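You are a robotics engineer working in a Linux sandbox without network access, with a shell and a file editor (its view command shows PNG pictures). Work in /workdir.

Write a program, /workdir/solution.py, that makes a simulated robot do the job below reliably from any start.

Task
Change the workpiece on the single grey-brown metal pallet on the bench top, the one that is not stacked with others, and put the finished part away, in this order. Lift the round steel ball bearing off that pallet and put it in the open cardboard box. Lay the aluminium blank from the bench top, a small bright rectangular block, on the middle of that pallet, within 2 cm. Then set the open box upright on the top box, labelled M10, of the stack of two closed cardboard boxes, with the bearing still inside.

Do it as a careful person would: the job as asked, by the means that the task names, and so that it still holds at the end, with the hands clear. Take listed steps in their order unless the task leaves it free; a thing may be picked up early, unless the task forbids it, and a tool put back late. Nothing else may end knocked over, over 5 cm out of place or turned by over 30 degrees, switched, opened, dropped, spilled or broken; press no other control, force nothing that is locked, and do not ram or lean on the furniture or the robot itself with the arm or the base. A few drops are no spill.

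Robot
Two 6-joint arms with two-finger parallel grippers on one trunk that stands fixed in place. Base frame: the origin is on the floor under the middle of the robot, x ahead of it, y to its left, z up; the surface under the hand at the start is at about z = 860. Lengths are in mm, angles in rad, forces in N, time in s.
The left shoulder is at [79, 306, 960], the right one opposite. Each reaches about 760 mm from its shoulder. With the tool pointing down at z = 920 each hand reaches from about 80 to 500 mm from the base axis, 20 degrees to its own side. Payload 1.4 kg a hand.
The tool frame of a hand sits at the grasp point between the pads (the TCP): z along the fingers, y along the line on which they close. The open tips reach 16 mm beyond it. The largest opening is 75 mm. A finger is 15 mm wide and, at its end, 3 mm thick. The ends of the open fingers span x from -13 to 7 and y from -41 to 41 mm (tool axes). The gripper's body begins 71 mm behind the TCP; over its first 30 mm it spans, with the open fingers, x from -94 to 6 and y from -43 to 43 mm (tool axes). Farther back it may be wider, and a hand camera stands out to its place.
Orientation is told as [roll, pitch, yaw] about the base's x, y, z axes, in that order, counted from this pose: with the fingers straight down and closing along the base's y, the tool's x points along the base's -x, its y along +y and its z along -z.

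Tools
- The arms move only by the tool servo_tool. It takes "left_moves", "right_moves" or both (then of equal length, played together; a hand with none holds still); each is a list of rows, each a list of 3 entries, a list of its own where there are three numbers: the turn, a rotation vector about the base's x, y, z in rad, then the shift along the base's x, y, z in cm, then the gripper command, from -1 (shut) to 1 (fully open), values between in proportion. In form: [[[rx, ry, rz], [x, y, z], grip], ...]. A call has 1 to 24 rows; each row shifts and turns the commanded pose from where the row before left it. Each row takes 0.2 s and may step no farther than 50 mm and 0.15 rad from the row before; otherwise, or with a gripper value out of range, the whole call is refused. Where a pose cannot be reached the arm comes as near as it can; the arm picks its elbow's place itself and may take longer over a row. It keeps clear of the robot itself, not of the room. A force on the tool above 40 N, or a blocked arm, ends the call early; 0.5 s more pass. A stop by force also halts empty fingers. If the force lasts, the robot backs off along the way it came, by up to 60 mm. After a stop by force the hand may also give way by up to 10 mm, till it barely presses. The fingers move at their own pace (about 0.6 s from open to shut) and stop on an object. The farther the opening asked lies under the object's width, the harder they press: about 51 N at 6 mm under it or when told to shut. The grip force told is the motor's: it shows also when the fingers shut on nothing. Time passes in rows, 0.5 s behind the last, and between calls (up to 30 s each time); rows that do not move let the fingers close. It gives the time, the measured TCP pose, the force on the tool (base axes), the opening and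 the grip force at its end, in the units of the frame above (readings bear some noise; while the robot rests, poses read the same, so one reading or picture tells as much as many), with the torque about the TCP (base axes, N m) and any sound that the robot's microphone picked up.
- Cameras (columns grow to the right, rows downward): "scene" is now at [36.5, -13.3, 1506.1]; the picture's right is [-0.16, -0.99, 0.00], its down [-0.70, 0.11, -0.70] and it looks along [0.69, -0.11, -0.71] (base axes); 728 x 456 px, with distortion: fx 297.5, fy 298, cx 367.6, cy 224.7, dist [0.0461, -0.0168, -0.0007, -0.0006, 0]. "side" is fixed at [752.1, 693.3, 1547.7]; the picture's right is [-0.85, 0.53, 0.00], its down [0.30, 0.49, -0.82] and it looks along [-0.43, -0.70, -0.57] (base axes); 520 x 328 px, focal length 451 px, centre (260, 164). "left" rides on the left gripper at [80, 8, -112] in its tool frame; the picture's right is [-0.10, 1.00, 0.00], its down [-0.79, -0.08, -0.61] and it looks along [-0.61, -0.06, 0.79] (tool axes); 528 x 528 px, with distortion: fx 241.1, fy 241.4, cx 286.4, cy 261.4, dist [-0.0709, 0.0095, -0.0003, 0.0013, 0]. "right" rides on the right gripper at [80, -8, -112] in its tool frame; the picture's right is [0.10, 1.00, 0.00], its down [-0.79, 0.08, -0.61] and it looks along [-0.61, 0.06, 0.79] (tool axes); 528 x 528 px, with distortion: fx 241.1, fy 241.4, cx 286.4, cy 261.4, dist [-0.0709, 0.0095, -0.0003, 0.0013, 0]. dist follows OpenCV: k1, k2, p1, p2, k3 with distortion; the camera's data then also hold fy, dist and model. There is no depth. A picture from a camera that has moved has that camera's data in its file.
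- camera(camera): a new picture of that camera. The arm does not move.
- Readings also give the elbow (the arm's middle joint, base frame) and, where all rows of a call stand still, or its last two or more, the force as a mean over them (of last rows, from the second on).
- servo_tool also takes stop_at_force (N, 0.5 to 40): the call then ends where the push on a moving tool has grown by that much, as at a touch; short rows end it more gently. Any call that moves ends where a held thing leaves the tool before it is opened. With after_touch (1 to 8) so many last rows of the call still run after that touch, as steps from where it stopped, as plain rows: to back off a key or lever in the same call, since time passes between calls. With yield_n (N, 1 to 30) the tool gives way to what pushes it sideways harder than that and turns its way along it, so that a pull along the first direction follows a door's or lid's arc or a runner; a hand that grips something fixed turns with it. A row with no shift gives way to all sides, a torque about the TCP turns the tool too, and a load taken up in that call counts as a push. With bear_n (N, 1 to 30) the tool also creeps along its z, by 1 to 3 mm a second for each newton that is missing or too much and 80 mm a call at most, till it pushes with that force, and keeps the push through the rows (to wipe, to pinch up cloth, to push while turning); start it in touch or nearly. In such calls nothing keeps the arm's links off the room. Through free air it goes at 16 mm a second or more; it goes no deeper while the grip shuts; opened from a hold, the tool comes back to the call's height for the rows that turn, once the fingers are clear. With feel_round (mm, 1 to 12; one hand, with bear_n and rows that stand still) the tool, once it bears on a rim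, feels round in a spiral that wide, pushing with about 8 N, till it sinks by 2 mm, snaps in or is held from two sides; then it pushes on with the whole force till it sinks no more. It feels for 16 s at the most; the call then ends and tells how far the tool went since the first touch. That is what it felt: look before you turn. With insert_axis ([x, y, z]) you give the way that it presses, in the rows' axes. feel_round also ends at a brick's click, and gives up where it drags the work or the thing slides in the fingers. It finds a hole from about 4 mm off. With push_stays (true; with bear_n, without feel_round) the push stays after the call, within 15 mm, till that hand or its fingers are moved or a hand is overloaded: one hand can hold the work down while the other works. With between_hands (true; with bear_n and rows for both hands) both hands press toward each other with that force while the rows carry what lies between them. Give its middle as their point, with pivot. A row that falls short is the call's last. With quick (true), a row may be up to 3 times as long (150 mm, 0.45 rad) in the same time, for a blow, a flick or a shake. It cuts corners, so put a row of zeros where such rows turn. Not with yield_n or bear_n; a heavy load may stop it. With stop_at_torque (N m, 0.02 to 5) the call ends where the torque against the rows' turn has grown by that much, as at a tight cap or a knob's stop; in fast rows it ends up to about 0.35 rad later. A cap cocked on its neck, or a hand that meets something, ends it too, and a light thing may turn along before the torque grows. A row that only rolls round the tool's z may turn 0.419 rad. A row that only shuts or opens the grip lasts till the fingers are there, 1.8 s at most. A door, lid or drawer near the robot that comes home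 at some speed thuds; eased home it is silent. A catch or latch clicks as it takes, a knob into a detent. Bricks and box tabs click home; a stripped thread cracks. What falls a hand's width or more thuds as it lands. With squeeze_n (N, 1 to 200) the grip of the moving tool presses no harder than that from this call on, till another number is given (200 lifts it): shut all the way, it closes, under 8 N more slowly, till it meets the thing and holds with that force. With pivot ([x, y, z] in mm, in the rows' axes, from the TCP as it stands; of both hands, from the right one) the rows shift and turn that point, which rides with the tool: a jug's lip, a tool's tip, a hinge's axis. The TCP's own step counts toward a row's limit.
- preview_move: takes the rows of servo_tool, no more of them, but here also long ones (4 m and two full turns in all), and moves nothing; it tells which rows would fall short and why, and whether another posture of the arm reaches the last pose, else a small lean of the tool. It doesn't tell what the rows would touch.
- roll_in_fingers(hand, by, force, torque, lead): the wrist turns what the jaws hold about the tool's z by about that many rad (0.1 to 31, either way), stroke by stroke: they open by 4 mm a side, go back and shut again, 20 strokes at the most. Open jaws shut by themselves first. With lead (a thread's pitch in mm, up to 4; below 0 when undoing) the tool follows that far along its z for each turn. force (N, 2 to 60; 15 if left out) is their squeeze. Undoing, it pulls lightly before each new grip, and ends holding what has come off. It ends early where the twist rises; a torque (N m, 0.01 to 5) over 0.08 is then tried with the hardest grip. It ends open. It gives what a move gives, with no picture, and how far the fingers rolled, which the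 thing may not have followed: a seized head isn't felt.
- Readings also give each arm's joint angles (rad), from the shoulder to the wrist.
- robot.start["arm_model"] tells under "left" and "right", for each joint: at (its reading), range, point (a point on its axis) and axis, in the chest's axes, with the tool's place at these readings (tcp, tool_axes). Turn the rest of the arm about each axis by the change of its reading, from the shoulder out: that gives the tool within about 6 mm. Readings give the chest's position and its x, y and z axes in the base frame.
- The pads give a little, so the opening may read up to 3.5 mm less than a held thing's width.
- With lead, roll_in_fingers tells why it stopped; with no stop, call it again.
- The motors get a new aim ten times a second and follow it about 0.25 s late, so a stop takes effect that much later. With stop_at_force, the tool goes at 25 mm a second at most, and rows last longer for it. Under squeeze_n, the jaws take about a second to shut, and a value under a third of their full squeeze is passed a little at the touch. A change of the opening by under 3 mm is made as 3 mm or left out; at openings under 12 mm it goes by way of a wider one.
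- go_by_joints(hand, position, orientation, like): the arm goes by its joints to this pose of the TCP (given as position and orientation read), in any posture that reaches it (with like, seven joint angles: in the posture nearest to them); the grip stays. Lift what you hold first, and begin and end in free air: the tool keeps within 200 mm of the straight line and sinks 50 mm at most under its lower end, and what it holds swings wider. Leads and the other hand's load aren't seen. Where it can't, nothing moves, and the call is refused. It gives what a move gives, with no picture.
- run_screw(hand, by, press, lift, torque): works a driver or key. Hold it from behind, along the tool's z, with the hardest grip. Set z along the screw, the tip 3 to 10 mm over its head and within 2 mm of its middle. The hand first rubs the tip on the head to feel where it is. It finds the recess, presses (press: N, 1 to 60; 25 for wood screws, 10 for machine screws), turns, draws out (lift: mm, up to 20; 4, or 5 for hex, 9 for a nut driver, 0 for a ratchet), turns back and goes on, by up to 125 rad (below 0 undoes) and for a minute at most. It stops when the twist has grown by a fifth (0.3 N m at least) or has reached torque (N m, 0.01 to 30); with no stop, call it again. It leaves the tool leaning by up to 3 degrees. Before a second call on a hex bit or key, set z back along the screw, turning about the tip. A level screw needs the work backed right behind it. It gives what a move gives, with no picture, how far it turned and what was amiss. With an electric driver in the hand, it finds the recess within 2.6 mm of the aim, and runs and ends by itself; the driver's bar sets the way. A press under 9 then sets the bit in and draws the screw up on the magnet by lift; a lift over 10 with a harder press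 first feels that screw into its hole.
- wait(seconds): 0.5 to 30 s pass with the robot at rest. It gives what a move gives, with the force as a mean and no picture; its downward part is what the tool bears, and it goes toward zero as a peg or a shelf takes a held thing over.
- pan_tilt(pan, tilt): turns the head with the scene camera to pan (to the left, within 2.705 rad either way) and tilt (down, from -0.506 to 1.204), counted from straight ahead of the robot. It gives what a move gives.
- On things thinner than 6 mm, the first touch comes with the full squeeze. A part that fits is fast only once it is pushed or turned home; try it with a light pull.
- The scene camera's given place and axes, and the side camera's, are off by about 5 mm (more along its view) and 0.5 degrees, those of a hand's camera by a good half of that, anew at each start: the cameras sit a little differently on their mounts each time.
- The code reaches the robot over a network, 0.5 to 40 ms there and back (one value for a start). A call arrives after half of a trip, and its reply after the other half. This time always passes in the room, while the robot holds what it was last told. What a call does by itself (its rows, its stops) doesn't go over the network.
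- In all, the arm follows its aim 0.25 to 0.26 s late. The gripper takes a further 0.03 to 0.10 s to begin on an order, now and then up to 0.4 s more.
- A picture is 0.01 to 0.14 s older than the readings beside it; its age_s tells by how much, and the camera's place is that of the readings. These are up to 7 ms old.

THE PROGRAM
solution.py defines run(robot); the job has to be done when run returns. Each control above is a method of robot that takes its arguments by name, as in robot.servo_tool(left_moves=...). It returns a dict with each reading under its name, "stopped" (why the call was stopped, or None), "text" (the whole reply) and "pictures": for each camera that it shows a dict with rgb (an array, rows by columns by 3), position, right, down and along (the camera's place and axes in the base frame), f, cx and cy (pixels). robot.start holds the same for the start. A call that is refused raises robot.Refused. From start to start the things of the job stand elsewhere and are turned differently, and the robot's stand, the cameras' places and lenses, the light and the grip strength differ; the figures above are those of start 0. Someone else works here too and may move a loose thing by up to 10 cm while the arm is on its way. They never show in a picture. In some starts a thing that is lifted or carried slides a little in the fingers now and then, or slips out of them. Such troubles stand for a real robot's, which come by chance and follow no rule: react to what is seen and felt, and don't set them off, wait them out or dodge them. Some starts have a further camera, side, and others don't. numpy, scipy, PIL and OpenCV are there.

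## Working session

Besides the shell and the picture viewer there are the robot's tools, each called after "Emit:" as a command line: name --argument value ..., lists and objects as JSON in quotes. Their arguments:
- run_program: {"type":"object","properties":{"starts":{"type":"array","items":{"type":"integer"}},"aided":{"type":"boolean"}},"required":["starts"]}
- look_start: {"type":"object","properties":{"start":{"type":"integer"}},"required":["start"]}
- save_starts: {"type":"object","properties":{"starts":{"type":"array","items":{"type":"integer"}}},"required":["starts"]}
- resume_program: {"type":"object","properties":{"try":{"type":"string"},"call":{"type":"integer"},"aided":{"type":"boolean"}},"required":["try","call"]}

Start 0 reads:
clock: 0.0
left_position: [374.8, 406.8, 890.8]
left_orientation: [-0.004, 0.011, -0.005]
left_ft_force: [-0.3, 0.0, 0.5]
left_wrist_torque: [-0.04, 0.0, -0.04]
left_gripper_width: 75.1
left_grip_force: 0.1
left_joint angles: [-0.288, 0.447, 0.0, 1.635, 1.072, 1.571, -0.293]
left_elbow: [189.1, 337.9, 1197.9]
right_position: [306.4, -298.3, 884.8]
right_orientation: [0.007, -0.005, 0.009]
right_ft_force: [0.0, -0.1, -0.7]
right_wrist_torque: [0.01, 0.0, 0.01]
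right_gripper_width: 75.1
right_grip_force: 0.0
right_joint angles: [0.003, 0.138, 0.0, 2.065, 0.934, 1.564, -0.005]
right_elbow: [115.9, -300.0, 1222.0]
chest position: [-0.1, 0.1, 960.0]
chest axes: [[1.0, 0.0, 0.0], [0.0, 1.0, 0.0], [0.0, 0.0, 1.0]]
head pan, tilt: [-0.161, 0.791]
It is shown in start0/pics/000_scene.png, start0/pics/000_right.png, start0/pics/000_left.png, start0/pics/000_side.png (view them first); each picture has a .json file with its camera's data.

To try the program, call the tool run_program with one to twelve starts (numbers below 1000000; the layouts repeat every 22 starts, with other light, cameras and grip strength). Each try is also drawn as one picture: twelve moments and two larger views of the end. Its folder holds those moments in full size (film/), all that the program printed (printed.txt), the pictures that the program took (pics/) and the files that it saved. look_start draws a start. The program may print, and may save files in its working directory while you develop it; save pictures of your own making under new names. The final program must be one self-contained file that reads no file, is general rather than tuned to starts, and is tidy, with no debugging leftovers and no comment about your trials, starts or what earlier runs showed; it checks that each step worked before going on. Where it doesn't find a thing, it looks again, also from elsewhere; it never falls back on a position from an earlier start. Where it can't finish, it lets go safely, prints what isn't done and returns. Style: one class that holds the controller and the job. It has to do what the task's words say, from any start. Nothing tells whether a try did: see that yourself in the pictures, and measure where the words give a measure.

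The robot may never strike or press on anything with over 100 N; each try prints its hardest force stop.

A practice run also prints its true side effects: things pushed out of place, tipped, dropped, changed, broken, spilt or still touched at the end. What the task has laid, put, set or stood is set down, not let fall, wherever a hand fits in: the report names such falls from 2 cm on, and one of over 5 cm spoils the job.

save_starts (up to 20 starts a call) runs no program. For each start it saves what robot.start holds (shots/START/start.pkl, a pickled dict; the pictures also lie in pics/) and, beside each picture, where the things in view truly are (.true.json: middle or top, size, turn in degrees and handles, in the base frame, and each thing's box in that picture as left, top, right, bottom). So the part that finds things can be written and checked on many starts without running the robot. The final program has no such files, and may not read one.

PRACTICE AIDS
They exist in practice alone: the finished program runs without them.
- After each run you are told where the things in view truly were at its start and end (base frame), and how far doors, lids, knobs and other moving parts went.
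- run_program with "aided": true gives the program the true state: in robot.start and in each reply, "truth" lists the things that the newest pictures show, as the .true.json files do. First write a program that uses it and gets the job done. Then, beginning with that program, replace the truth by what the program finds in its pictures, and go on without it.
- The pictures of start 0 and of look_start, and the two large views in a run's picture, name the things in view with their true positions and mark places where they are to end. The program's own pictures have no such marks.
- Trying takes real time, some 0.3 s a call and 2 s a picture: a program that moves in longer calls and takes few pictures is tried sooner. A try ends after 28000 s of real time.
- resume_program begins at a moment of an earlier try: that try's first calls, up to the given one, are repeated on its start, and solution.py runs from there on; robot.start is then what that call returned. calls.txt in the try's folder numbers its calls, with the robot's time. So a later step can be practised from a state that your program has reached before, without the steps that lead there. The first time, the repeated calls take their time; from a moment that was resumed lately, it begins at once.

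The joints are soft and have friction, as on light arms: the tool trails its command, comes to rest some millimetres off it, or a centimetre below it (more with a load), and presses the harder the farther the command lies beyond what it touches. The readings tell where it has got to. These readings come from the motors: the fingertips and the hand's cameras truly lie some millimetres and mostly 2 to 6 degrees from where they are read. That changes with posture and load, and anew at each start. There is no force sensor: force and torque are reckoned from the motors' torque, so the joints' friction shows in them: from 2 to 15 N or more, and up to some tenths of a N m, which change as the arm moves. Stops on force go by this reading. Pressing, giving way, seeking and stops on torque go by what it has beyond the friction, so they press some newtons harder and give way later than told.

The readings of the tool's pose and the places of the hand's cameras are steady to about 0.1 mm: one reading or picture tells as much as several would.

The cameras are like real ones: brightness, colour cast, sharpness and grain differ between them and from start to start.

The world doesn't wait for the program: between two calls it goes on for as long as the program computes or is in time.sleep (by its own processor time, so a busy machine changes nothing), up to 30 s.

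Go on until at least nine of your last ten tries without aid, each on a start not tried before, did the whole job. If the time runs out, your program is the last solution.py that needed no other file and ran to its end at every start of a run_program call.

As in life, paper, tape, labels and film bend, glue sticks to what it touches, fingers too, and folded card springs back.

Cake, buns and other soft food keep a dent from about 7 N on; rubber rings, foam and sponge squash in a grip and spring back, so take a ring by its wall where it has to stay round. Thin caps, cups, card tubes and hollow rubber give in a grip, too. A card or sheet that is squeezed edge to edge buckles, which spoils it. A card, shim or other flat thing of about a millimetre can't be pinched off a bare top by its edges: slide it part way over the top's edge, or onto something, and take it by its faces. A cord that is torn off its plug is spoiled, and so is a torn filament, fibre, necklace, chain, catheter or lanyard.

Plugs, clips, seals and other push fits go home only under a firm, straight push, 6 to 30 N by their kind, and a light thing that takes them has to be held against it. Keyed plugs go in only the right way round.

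```bash
cd /workdir; ls -laR . | head -50; cat start0/pics/*.json; nproc; free -g; python3 -V
```

```text
.:
total 16
drwxr-xr-x  4 agent agent 4096 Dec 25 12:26 .
drwxr-xr-x 22 root  root  4096 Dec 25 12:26 ..
drwxr-xr-x  2 agent agent 4096 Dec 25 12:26 pics
drwxr-xr-x  3 agent agent 4096 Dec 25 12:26 start0

./pics:
total 8
drwxr-xr-x 2 agent agent 4096 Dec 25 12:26 .
drwxr-xr-x 4 agent agent 4096 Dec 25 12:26 ..

./start0:
total 12
drwxr-xr-x 3 agent agent 4096 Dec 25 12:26 .
drwxr-xr-x 4 agent agent 4096 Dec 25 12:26 ..
drwxr-xr-x 2 agent agent 4096 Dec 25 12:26 pics

./start0/pics:
total 1444
drwxr-xr-x 2 agent agent   4096 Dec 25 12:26 .
drwxr-xr-x 3 agent agent   4096 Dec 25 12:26 ..
-rw-r--r-- 1 agent agent    277 Jan  1  1970 000_left.json
-rw-r--r-- 1 agent agent 359279 Jan  1  1970 000_left.png
-rw-r--r-- 1 agent agent    275 Jan  1  1970 000_right.json
-rw-r--r-- 1 agent agent 365225 Jan  1  1970 000_right.png
-rw-r--r-- 1 agent agent    275 Jan  1  1970 000_scene.json
-rw-r--r-- 1 agent agent 447009 Jan  1  1970 000_scene.png
-rw-r--r-- 1 agent agent    195 Jan  1  1970 000_side.json
-rw-r--r-- 1 agent agent 273275 Jan  1  1970 000_side.png
{"position": [296.8, 415.8, 1002.9], "right": [0.1009, 0.9949, -0.0047], "down": [0.7923, -0.0774, 0.6052], "along": [0.6016, -0.0649, -0.7961], "f": 241.1, "cx": 286.4, "cy": 261.4, "fy": 241.4, "dist": [-0.0709, 0.0095, -0.0003, 0.0013, 0], "model": "radial", "age_s": 0.034}{"position": [225.7, -305.9, 995.4], "right": [-0.1063, 0.9943, 0.0063], "down": [0.7823, 0.0797, 0.6178], "along": [0.6138, 0.0707, -0.7863], "f": 241.1, "cx": 286.4, "cy": 261.4, "fy": 241.4, "dist": [-0.0709, 0.0095, -0.0003, 0.0013, 0], "model": "radial", "age_s": 0.031}{"position": [36.5, -13.3, 1506.1], "right": [-0.1592, -0.9872, 0.0], "down":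 [-0.7015, 0.1131, -0.7037], "along": [0.6947, -0.112, -0.7105], "f": 297.5, "cx": 367.6, "cy": 224.7, "fy": 298.0, "dist": [0.0461, -0.0168, -0.0007, -0.0006, 0], "model": "radial", "age_s": 0.042}{"position": [752.1, 693.3, 1547.7], "right": [-0.8502, 0.5265, 0.0], "down": [0.3024, 0.4884, -0.8186], "along": [-0.431, -0.6959, -0.5744], "f": 450.6, "cx": 260.0, "cy": 164.0, "age_s": 0.024}2
               total        used        free      shared  buff/cache   available
Mem:               3           0           3           0           0           3
Swap:              0           0           0
Python 3.13.15
```

View /workdir/start0/pics/000_scene.png

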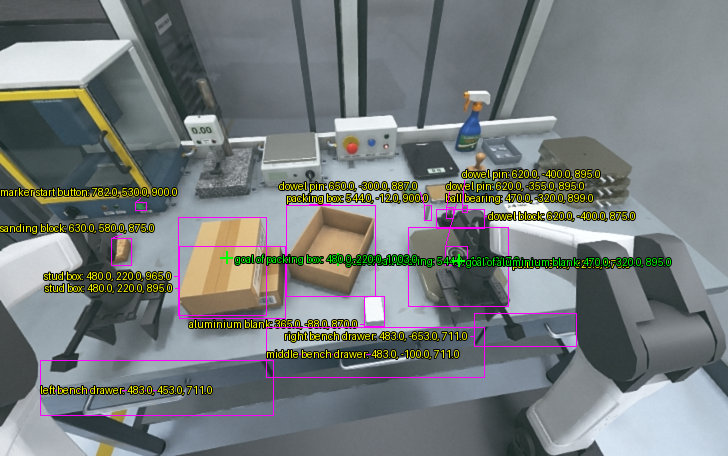

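View /workdir/start0/pics/000_right.png

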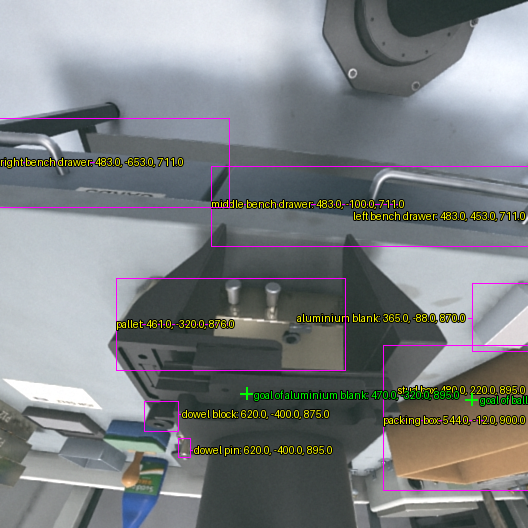

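View /workdir/start0/pics/000_left.png

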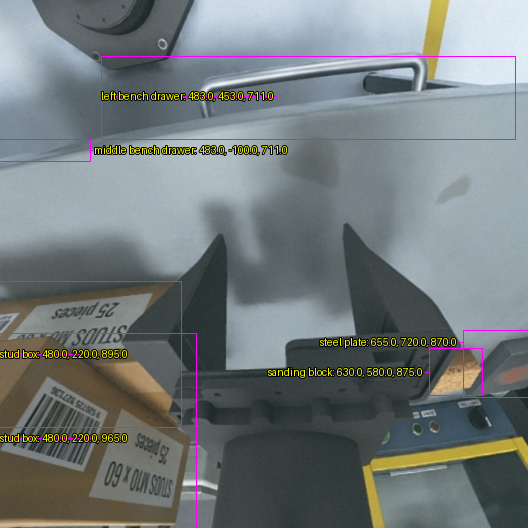

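View /workdir/start0/pics/000_side.png

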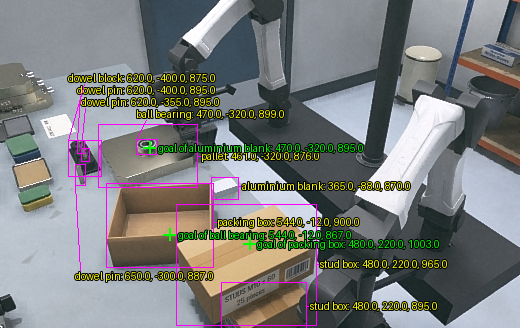

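Emit:
save_starts --starts '[0,1,2,3,4,5,6,7,8,9,10,11,12,13,14,15,16,17,18,19]'

```text
shots/0: start.pkl, pics/000_scene.true.json, pics/000_right.true.json, pics/000_left.true.json, pics/000_side.true.json
shots/1: start.pkl, pics/000_scene.true.json, pics/000_right.true.json, pics/000_left.true.json, pics/000_side.true.json
shots/2: start.pkl, pics/000_scene.true.json, pics/000_right.true.json, pics/000_left.true.json, pics/000_side.true.json
shots/3: start.pkl, pics/000_scene.true.json, pics/000_right.true.json, pics/000_left.true.json, pics/000_side.true.json
shots/4: start.pkl, pics/000_scene.true.json, pics/000_right.true.json, pics/000_left.true.json, pics/000_side.true.json
shots/5: start.pkl, pics/000_scene.true.json, pics/000_right.true.json, pics/000_left.true.json, pics/000_side.true.json
shots/6: start.pkl, pics/000_scene.true.json, pics/000_right.true.json, pics/000_left.true.json, pics/000_side.true.json
shots/7: start.pkl, pics/000_scene.true.json, pics/000_right.true.json, pics/000_left.true.json, pics/000_side.true.json
shots/8: start.pkl, pics/000_scene.true.json, pics/000_right.true.json, pics/000_left.true.json, pics/000_side.true.json
shots/9: start.pkl, pics/000_scene.true.json, pics/000_right.true.json, pics/000_left.true.json, pics/000_side.true.json
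shots/10: start.pkl, pics/000_scene.true.json, pics/000_right.true.json, pics/000_left.true.json, pics/000_side.true.json
shots/11: start.pkl, pics/000_scene.true.json, pics/000_right.true.json, pics/000_left.true.json, pics/000_side.true.json
shots/12: start.pkl, pics/000_scene.true.json, pics/000_right.true.json, pics/000_left.true.json, pics/000_side.true.json
shots/13: start.pkl, pics/000_scene.true.json, pics/000_right.true.json, pics/000_left.true.json, pics/000_side.true.json
shots/14: start.pkl, pics/000_scene.true.json, pics/000_right.true.json, pics/000_left.true.json, pics/000_side.true.json
shots/15: start.pkl, pics/000_scene.true.json, pics/000_right.true.json, pics/000_left.true.json, pics/000_side.true.json
shots/16: start.pkl, pics/000_scene.true.json, pics/000_right.true.json, pics/000_left.true.json, pics/000_side.true.json
shots/17: start.pkl, pics/000_scene.true.json, pics/000_right.true.json, pics/000_left.true.json, pics/000_side.true.json
shots/18: start.pkl, pics/000_scene.true.json, pics/000_right.true.json, pics/000_left.true.json, pics/000_side.true.json
shots/19: start.pkl, pics/000_scene.true.json, pics/000_right.true.json, pics/000_left.true.json, pics/000_side.true.json
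```

Emit:
save_starts --starts '[20,21,22,23,24,25,26,27,28,29,30,31,32,33,34,35,36,37,38,39]'

```text
shots/20: start.pkl, pics/000_scene.true.json, pics/000_right.true.json, pics/000_left.true.json, pics/000_side.true.json
shots/21: start.pkl, pics/000_scene.true.json, pics/000_right.true.json, pics/000_left.true.json, pics/000_side.true.json
shots/22: start.pkl, pics/000_scene.true.json, pics/000_right.true.json, pics/000_left.true.json, pics/000_side.true.json
shots/23: start.pkl, pics/000_scene.true.json, pics/000_right.true.json, pics/000_left.true.json, pics/000_side.true.json
shots/24: start.pkl, pics/000_scene.true.json, pics/000_right.true.json, pics/000_left.true.json, pics/000_side.true.json
shots/25: start.pkl, pics/000_scene.true.json, pics/000_right.true.json, pics/000_left.true.json, pics/000_side.true.json
shots/26: start.pkl, pics/000_scene.true.json, pics/000_right.true.json, pics/000_left.true.json, pics/000_side.true.json
shots/27: start.pkl, pics/000_scene.true.json, pics/000_right.true.json, pics/000_left.true.json, pics/000_side.true.json
shots/28: start.pkl, pics/000_scene.true.json, pics/000_right.true.json, pics/000_left.true.json, pics/000_side.true.json
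shots/29: start.pkl, pics/000_scene.true.json, pics/000_right.true.json, pics/000_left.true.json, pics/000_side.true.json
shots/30: start.pkl, pics/000_scene.true.json, pics/000_right.true.json, pics/000_left.true.json, pics/000_side.true.json
shots/31: start.pkl, pics/000_scene.true.json, pics/000_right.true.json, pics/000_left.true.json, pics/000_side.true.json
shots/32: start.pkl, pics/000_scene.true.json, pics/000_right.true.json, pics/000_left.true.json, pics/000_side.true.json
shots/33: start.pkl, pics/000_scene.true.json, pics/000_right.true.json, pics/000_left.true.json, pics/000_side.true.json
shots/34: start.pkl, pics/000_scene.true.json, pics/000_right.true.json, pics/000_left.true.json, pics/000_side.true.json
shots/35: start.pkl, pics/000_scene.true.json, pics/000_right.true.json, pics/000_left.true.json, pics/000_side.true.json
shots/36: start.pkl, pics/000_scene.true.json, pics/000_right.true.json, pics/000_left.true.json, pics/000_side.true.json
shots/37: start.pkl, pics/000_scene.true.json, pics/000_right.true.json, pics/000_left.true.json, pics/000_side.true.json
shots/38: start.pkl, pics/000_scene.true.json, pics/000_right.true.json, pics/000_left.true.json, pics/000_side.true.json
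shots/39: start.pkl, pics/000_scene.true.json, pics/000_right.true.json, pics/000_left.true.json, pics/000_side.true.json
```

```bash
cd /workdir; ls -R shots/0; cat shots/0/pics/000_scene.true.json; echo; python3 -c "
import pickle, pprint
s=pickle.load(open('shots/0/start.pkl','rb'))
for k,v in s.items():
    if k=='pictures':
        for c,p in v.items(): print(c,{a:(b.shape if a=='rgb' else b) for a,b in p.items()})
    else: print(k,':'); pprint.pprint(v,width=200)
"; pip list 2>/dev/null
```

```text
shots/0:
pics
start.pkl

shots/0/pics:
000_left.json
000_left.png
000_left.true.json
000_right.json
000_right.png
000_right.true.json
000_scene.json
000_scene.png
000_scene.true.json
000_side.json
000_side.png
000_side.true.json
{"time_s": 0.0, "things": [{"name": "ball bearing", "centre": [470.0, -320.0, 899.0], "size": [52.0, 52.0, 15.0], "yaw": 0.0, "tilt": 0, "foot_top_z": [892.0, 907.0], "box": [445, 246, 467, 265]}, {"name": "packing box", "centre": [544.0, -12.0, 900.0], "size": [200.0, 160.0, 80.0], "yaw": -27.0, "tilt": 0, "foot_top_z": [860.0, 940.0], "box": [286, 205, 375, 296]}, {"name": "aluminium blank", "centre": [365.0, -88.0, 870.0], "size": [60.0, 40.0, 20.0], "yaw": -3.0, "tilt": 0, "foot_top_z": [860.0, 880.0], "box": [364, 296, 384, 326]}, {"name": "pallet", "centre": [461.0, -320.0, 876.0], "size": [233.0, 200.0, 32.0], "yaw": 0.0, "tilt": 0, "foot_top_z": [860.0, 892.0], "box": [408, 227, 508, 306]}, {"name": "stud box", "centre": [480.0, 220.0, 965.0], "size": [200.0, 130.0, 70.0], "yaw": 0.0, "tilt": 0, "foot_top_z": [930.0, 1000.0], "box": [178, 217, 266, 315]}, {"name": "left bench drawer", "centre": [483.0, 453.0, 711.0], "handles": [[295.0, 453.0, 740.0]], "moves": "slides", "axis": [-1.0, 0.0, 0.0], "now": 0.0, "shut_open": [0.0, 380.0],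 "box": [40, 360, 273, 415]}, {"name": "stud box", "centre": [480.0, 220.0, 895.0], "size": [200.0, 130.0, 70.0], "yaw": 90.0, "tilt": 0, "foot_top_z": [860.0, 930.0], "box": [179, 246, 285, 318]}, {"name": "sanding block", "centre": [630.0, 580.0, 875.0], "size": [110.0, 62.0, 30.0], "yaw": -80.0, "tilt": 0, "foot_top_z": [860.0, 890.0], "box": [111, 238, 131, 265]}, {"name": "middle bench drawer", "centre": [483.0, -100.0, 711.0], "handles": [[295.0, -100.0, 740.0]], "moves": "slides", "axis": [-1.0, 0.0, 0.0], "now": 0.0, "shut_open": [0.0, 380.0], "box": [266, 327, 484, 377]}, {"name": "dowel pin", "centre": [620.0, -355.0, 895.0], "size": [12.0, 12.0, 55.0], "yaw": 0.0, "tilt": 0, "foot_top_z": [868.0, 923.0], "box": [446, 207, 453, 218]}, {"name": "dowel pin", "centre": [620.0, -400.0, 895.0], "size": [12.0, 12.0, 55.0], "yaw": 0.0, "tilt": 0, "foot_top_z": [868.0, 923.0], "box": [462, 205, 467, 212]}, {"name": "dowel block", "centre": [620.0, -400.0, 875.0], "size": [140.0, 50.0, 30.0], "yaw": -90.0, "tilt": 0, "foot_top_z": [860.0, 890.0], "box": [436, 209, 484, 228]}, {"name": "dowel pin", "centre": [650.0, -300.0, 887.0], "size": [12.0, 12.0, 55.0], "yaw": 0.0, "tilt": 0, "foot_top_z": [860.0, 915.0], "box": [424, 205, 431, 220]}, {"name": "steel plate", "centre": [655.0, 720.0, 870.0], "size": [140.0, 100.0, 20.0], "yaw": 0.0, "tilt": 0, "foot_top_z": [860.0, 880.0]}, {"name": "marker start button", "centre": [782.0, 530.0, 900.0], "handles": [[778.0, 530.0, 900.0]], "moves": "slides", "axis": [1.0, 0.0, 0.0], "now": -0.0, "shut_open": [0.0, 4.0], "box": [135, 202, 146, 210]}, {"name": "right bench drawer", "centre": [483.0, -653.0, 711.0], "handles": [[295.0, -653.0, 740.0]], "moves": "slides", "axis": [-1.0, 0.0, 0.0], "now": 0.0, "shut_open": [0.0, 380.0],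 "box": [474, 313, 576, 346]}]}
stopped :
None
text :
('clock: 0.0\n'
 'left_position: [374.8, 406.8, 890.8]\n'
 'left_orientation: [-0.004, 0.011, -0.005]\n'
 'left_ft_force: [-0.3, 0.0, 0.5]\n'
 'left_wrist_torque: [-0.04, 0.0, -0.04]\n'
 'left_gripper_width: 75.1\n'
 'left_grip_force: 0.1\n'
 'left_joint angles: [-0.288, 0.447, 0.0, 1.635, 1.072, 1.571, -0.293]\n'
 'left_elbow: [189.1, 337.9, 1197.9]\n'
 'right_position: [306.4, -298.3, 884.8]\n'
 'right_orientation: [0.007, -0.005, 0.009]\n'
 'right_ft_force: [0.0, -0.1, -0.7]\n'
 'right_wrist_torque: [0.01, 0.0, 0.01]\n'
 'right_gripper_width: 75.1\n'
 'right_grip_force: 0.0\n'
 'right_joint angles: [0.003, 0.138, 0.0, 2.065, 0.934, 1.564, -0.005]\n'
 'right_elbow: [115.9, -300.0, 1222.0]\n'
 'chest position: [-0.1, 0.1, 960.0]\n'
 'chest axes: [[1.0, 0.0, 0.0], [0.0, 1.0, 0.0], [0.0, 0.0, 1.0]]\n'
 'head pan, tilt: [-0.161, 0.791]')
clock :
0.0
left_position :
[374.8, 406.8, 890.8]
left_orientation :
[-0.004, 0.011, -0.005]
left_ft_force :
[-0.3, 0.0, 0.5]
left_wrist_torque :
[-0.04, 0.0, -0.04]
left_gripper_width :
75.1
left_grip_force :
0.1
left_joint angles :
[-0.288, 0.447, 0.0, 1.635, 1.072, 1.571, -0.293]
left_elbow :
[189.1, 337.9, 1197.9]
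right_position :
[306.4, -298.3, 884.8]
right_orientation :
[0.007, -0.005, 0.009]
right_ft_force :
[0.0, -0.1, -0.7]
right_wrist_torque :
[0.01, 0.0, 0.01]
right_gripper_width :
75.1
right_grip_force :
0.0
right_joint angles :
[0.003, 0.138, 0.0, 2.065, 0.934, 1.564, -0.005]
right_elbow :
[115.9, -300.0, 1222.0]
chest position :
[-0.1, 0.1, 960.0]
chest axes :
[[1.0, 0.0, 0.0], [0.0, 1.0, 0.0], [0.0, 0.0, 1.0]]
head pan, tilt :
[-0.161, 0.791]
scene {'position': array([  36.5,  -13.3, 1506.1]), 'right': array([-0.1592, -0.9872,  0.    ]), 'down': array([-0.7015,  0.1131, -0.7037]), 'along': array([ 0.6947, -0.112 , -0.7105]), 'f': 297.5, 'cx': 367.6, 'cy': 224.7, 'fy': 298.0, 'dist': array([ 0.0461, -0.0168, -0.0007, -0.0006,  0.    ]), 'model': 'radial', 'age_s': 0.042, 'rgb': (456, 728, 3)}
right {'position': array([ 225.7, -305.9,  995.4]), 'right': array([-0.1063,  0.9943,  0.0063]), 'down': array([0.7823, 0.0797, 0.6178]), 'along': array([ 0.6138,  0.0707, -0.7863]), 'f': 241.1, 'cx': 286.4, 'cy': 261.4, 'fy': 241.4, 'dist': array([-0.0709,  0.0095, -0.0003,  0.0013,  0.    ]), 'model': 'radial', 'age_s': 0.031, 'rgb': (528, 528, 3)}
left {'position': array([ 296.8,  415.8, 1002.9]), 'right': array([ 0.1009,  0.9949, -0.0047]), 'down': array([ 0.7923, -0.0774,  0.6052]), 'along': array([ 0.6016, -0.0649, -0.7961]), 'f': 241.1, 'cx': 286.4, 'cy': 261.4, 'fy': 241.4, 'dist': array([-0.0709,  0.0095, -0.0003,  0.0013,  0.    ]), 'model': 'radial', 'age_s': 0.034, 'rgb': (528, 528, 3)}
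side {'position': array([ 752.1,  693.3, 1547.7]), 'right': array([-0.8502,  0.5265,  0.    ]), 'down': array([ 0.3024,  0.4884, -0.8186]), 'along': array([-0.431 , -0.6959, -0.5744]), 'f': 450.6, 'cx': 260.0, 'cy': 164.0, 'age_s': 0.024, 'rgb': (328, 520, 3)}
arm_model :
{'left': {'at': [-0.28885, 0.44733, 0.0, 1.63485, 1.07093, 1.57027, -0.29322],
          'axis': [[0.0, 0.0, -1.0], [-0.2848, 0.9586, 0.0], [0.0, 0.0, 0.0], [-0.2848, 0.9586, 0.0], [-0.2848, 0.9586, 0.0], [0.9585, 0.2848, -0.0116], [0.0109, 0.0037, 0.9999]],
          'point': [[60.0, 300.0, -40.9], [79.2, 305.7, 0.0], [79.2, 305.7, 0.0], [188.6, 338.2, 238.0], [421.6, 407.4, 170.5], [458.6, 418.4, 96.0], [420.4, 407.0, 61.2]],
          'range': [[-2.58309, 3.01942], [-1.53589, 2.05949], [0.0, 0.0], [0.03491, 3.05433], [-1.53589, 1.53589], [0.03491, 3.10669], [-2.05949, 2.05949]],
          'slides': [False, False, False, False, False, False, False],
          'tcp': [374.9, 406.7, -69.3],
          'tool_axes': [[-0.9999, 0.0044, 0.0109], [0.0044, 1.0, -0.0038], [-0.0109, -0.0037, -0.9999]]},
 'right': {'at': [0.00314, 0.13736, 0.0, 2.0656, 0.9341, 1.56347, -0.00471],
           'axis': [[0.0, 0.0, 1.0], [-0.0032, 1.0, 0.0], [0.0, 0.0, 0.0], [-0.0032, 1.0, 0.0], [-0.0032, 1.0, 0.0], [-1.0, -0.0032, -0.0047], [0.0047, 0.0073, -1.0]],
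           'point': [[60.0, -300.0, -40.9], [80.0, -299.9, 0.0], [80.0, -299.9, 0.0], [116.1, -299.8, 261.5], [349.3, -299.1, 165.2], [389.1, -299.0, 91.4], [349.8, -298.8, 55.9]],
           'range': [[-2.58309, 3.01942], [-1.53589, 2.05949], [0.0, 0.0], [0.03491, 3.05433], [-1.53589, 1.53589], [0.03491, 3.10669], [-2.05949, 2.05949]],
           'slides': [False, False, False, False, False, False, False],
           'tcp': [306.4, -298.2, -75.3],
           'tool_axes': [[-1.0, -0.0079, -0.0048], [-0.0079, 0.9999, 0.0072], [0.0047, 0.0073, -1.0]]}}
```

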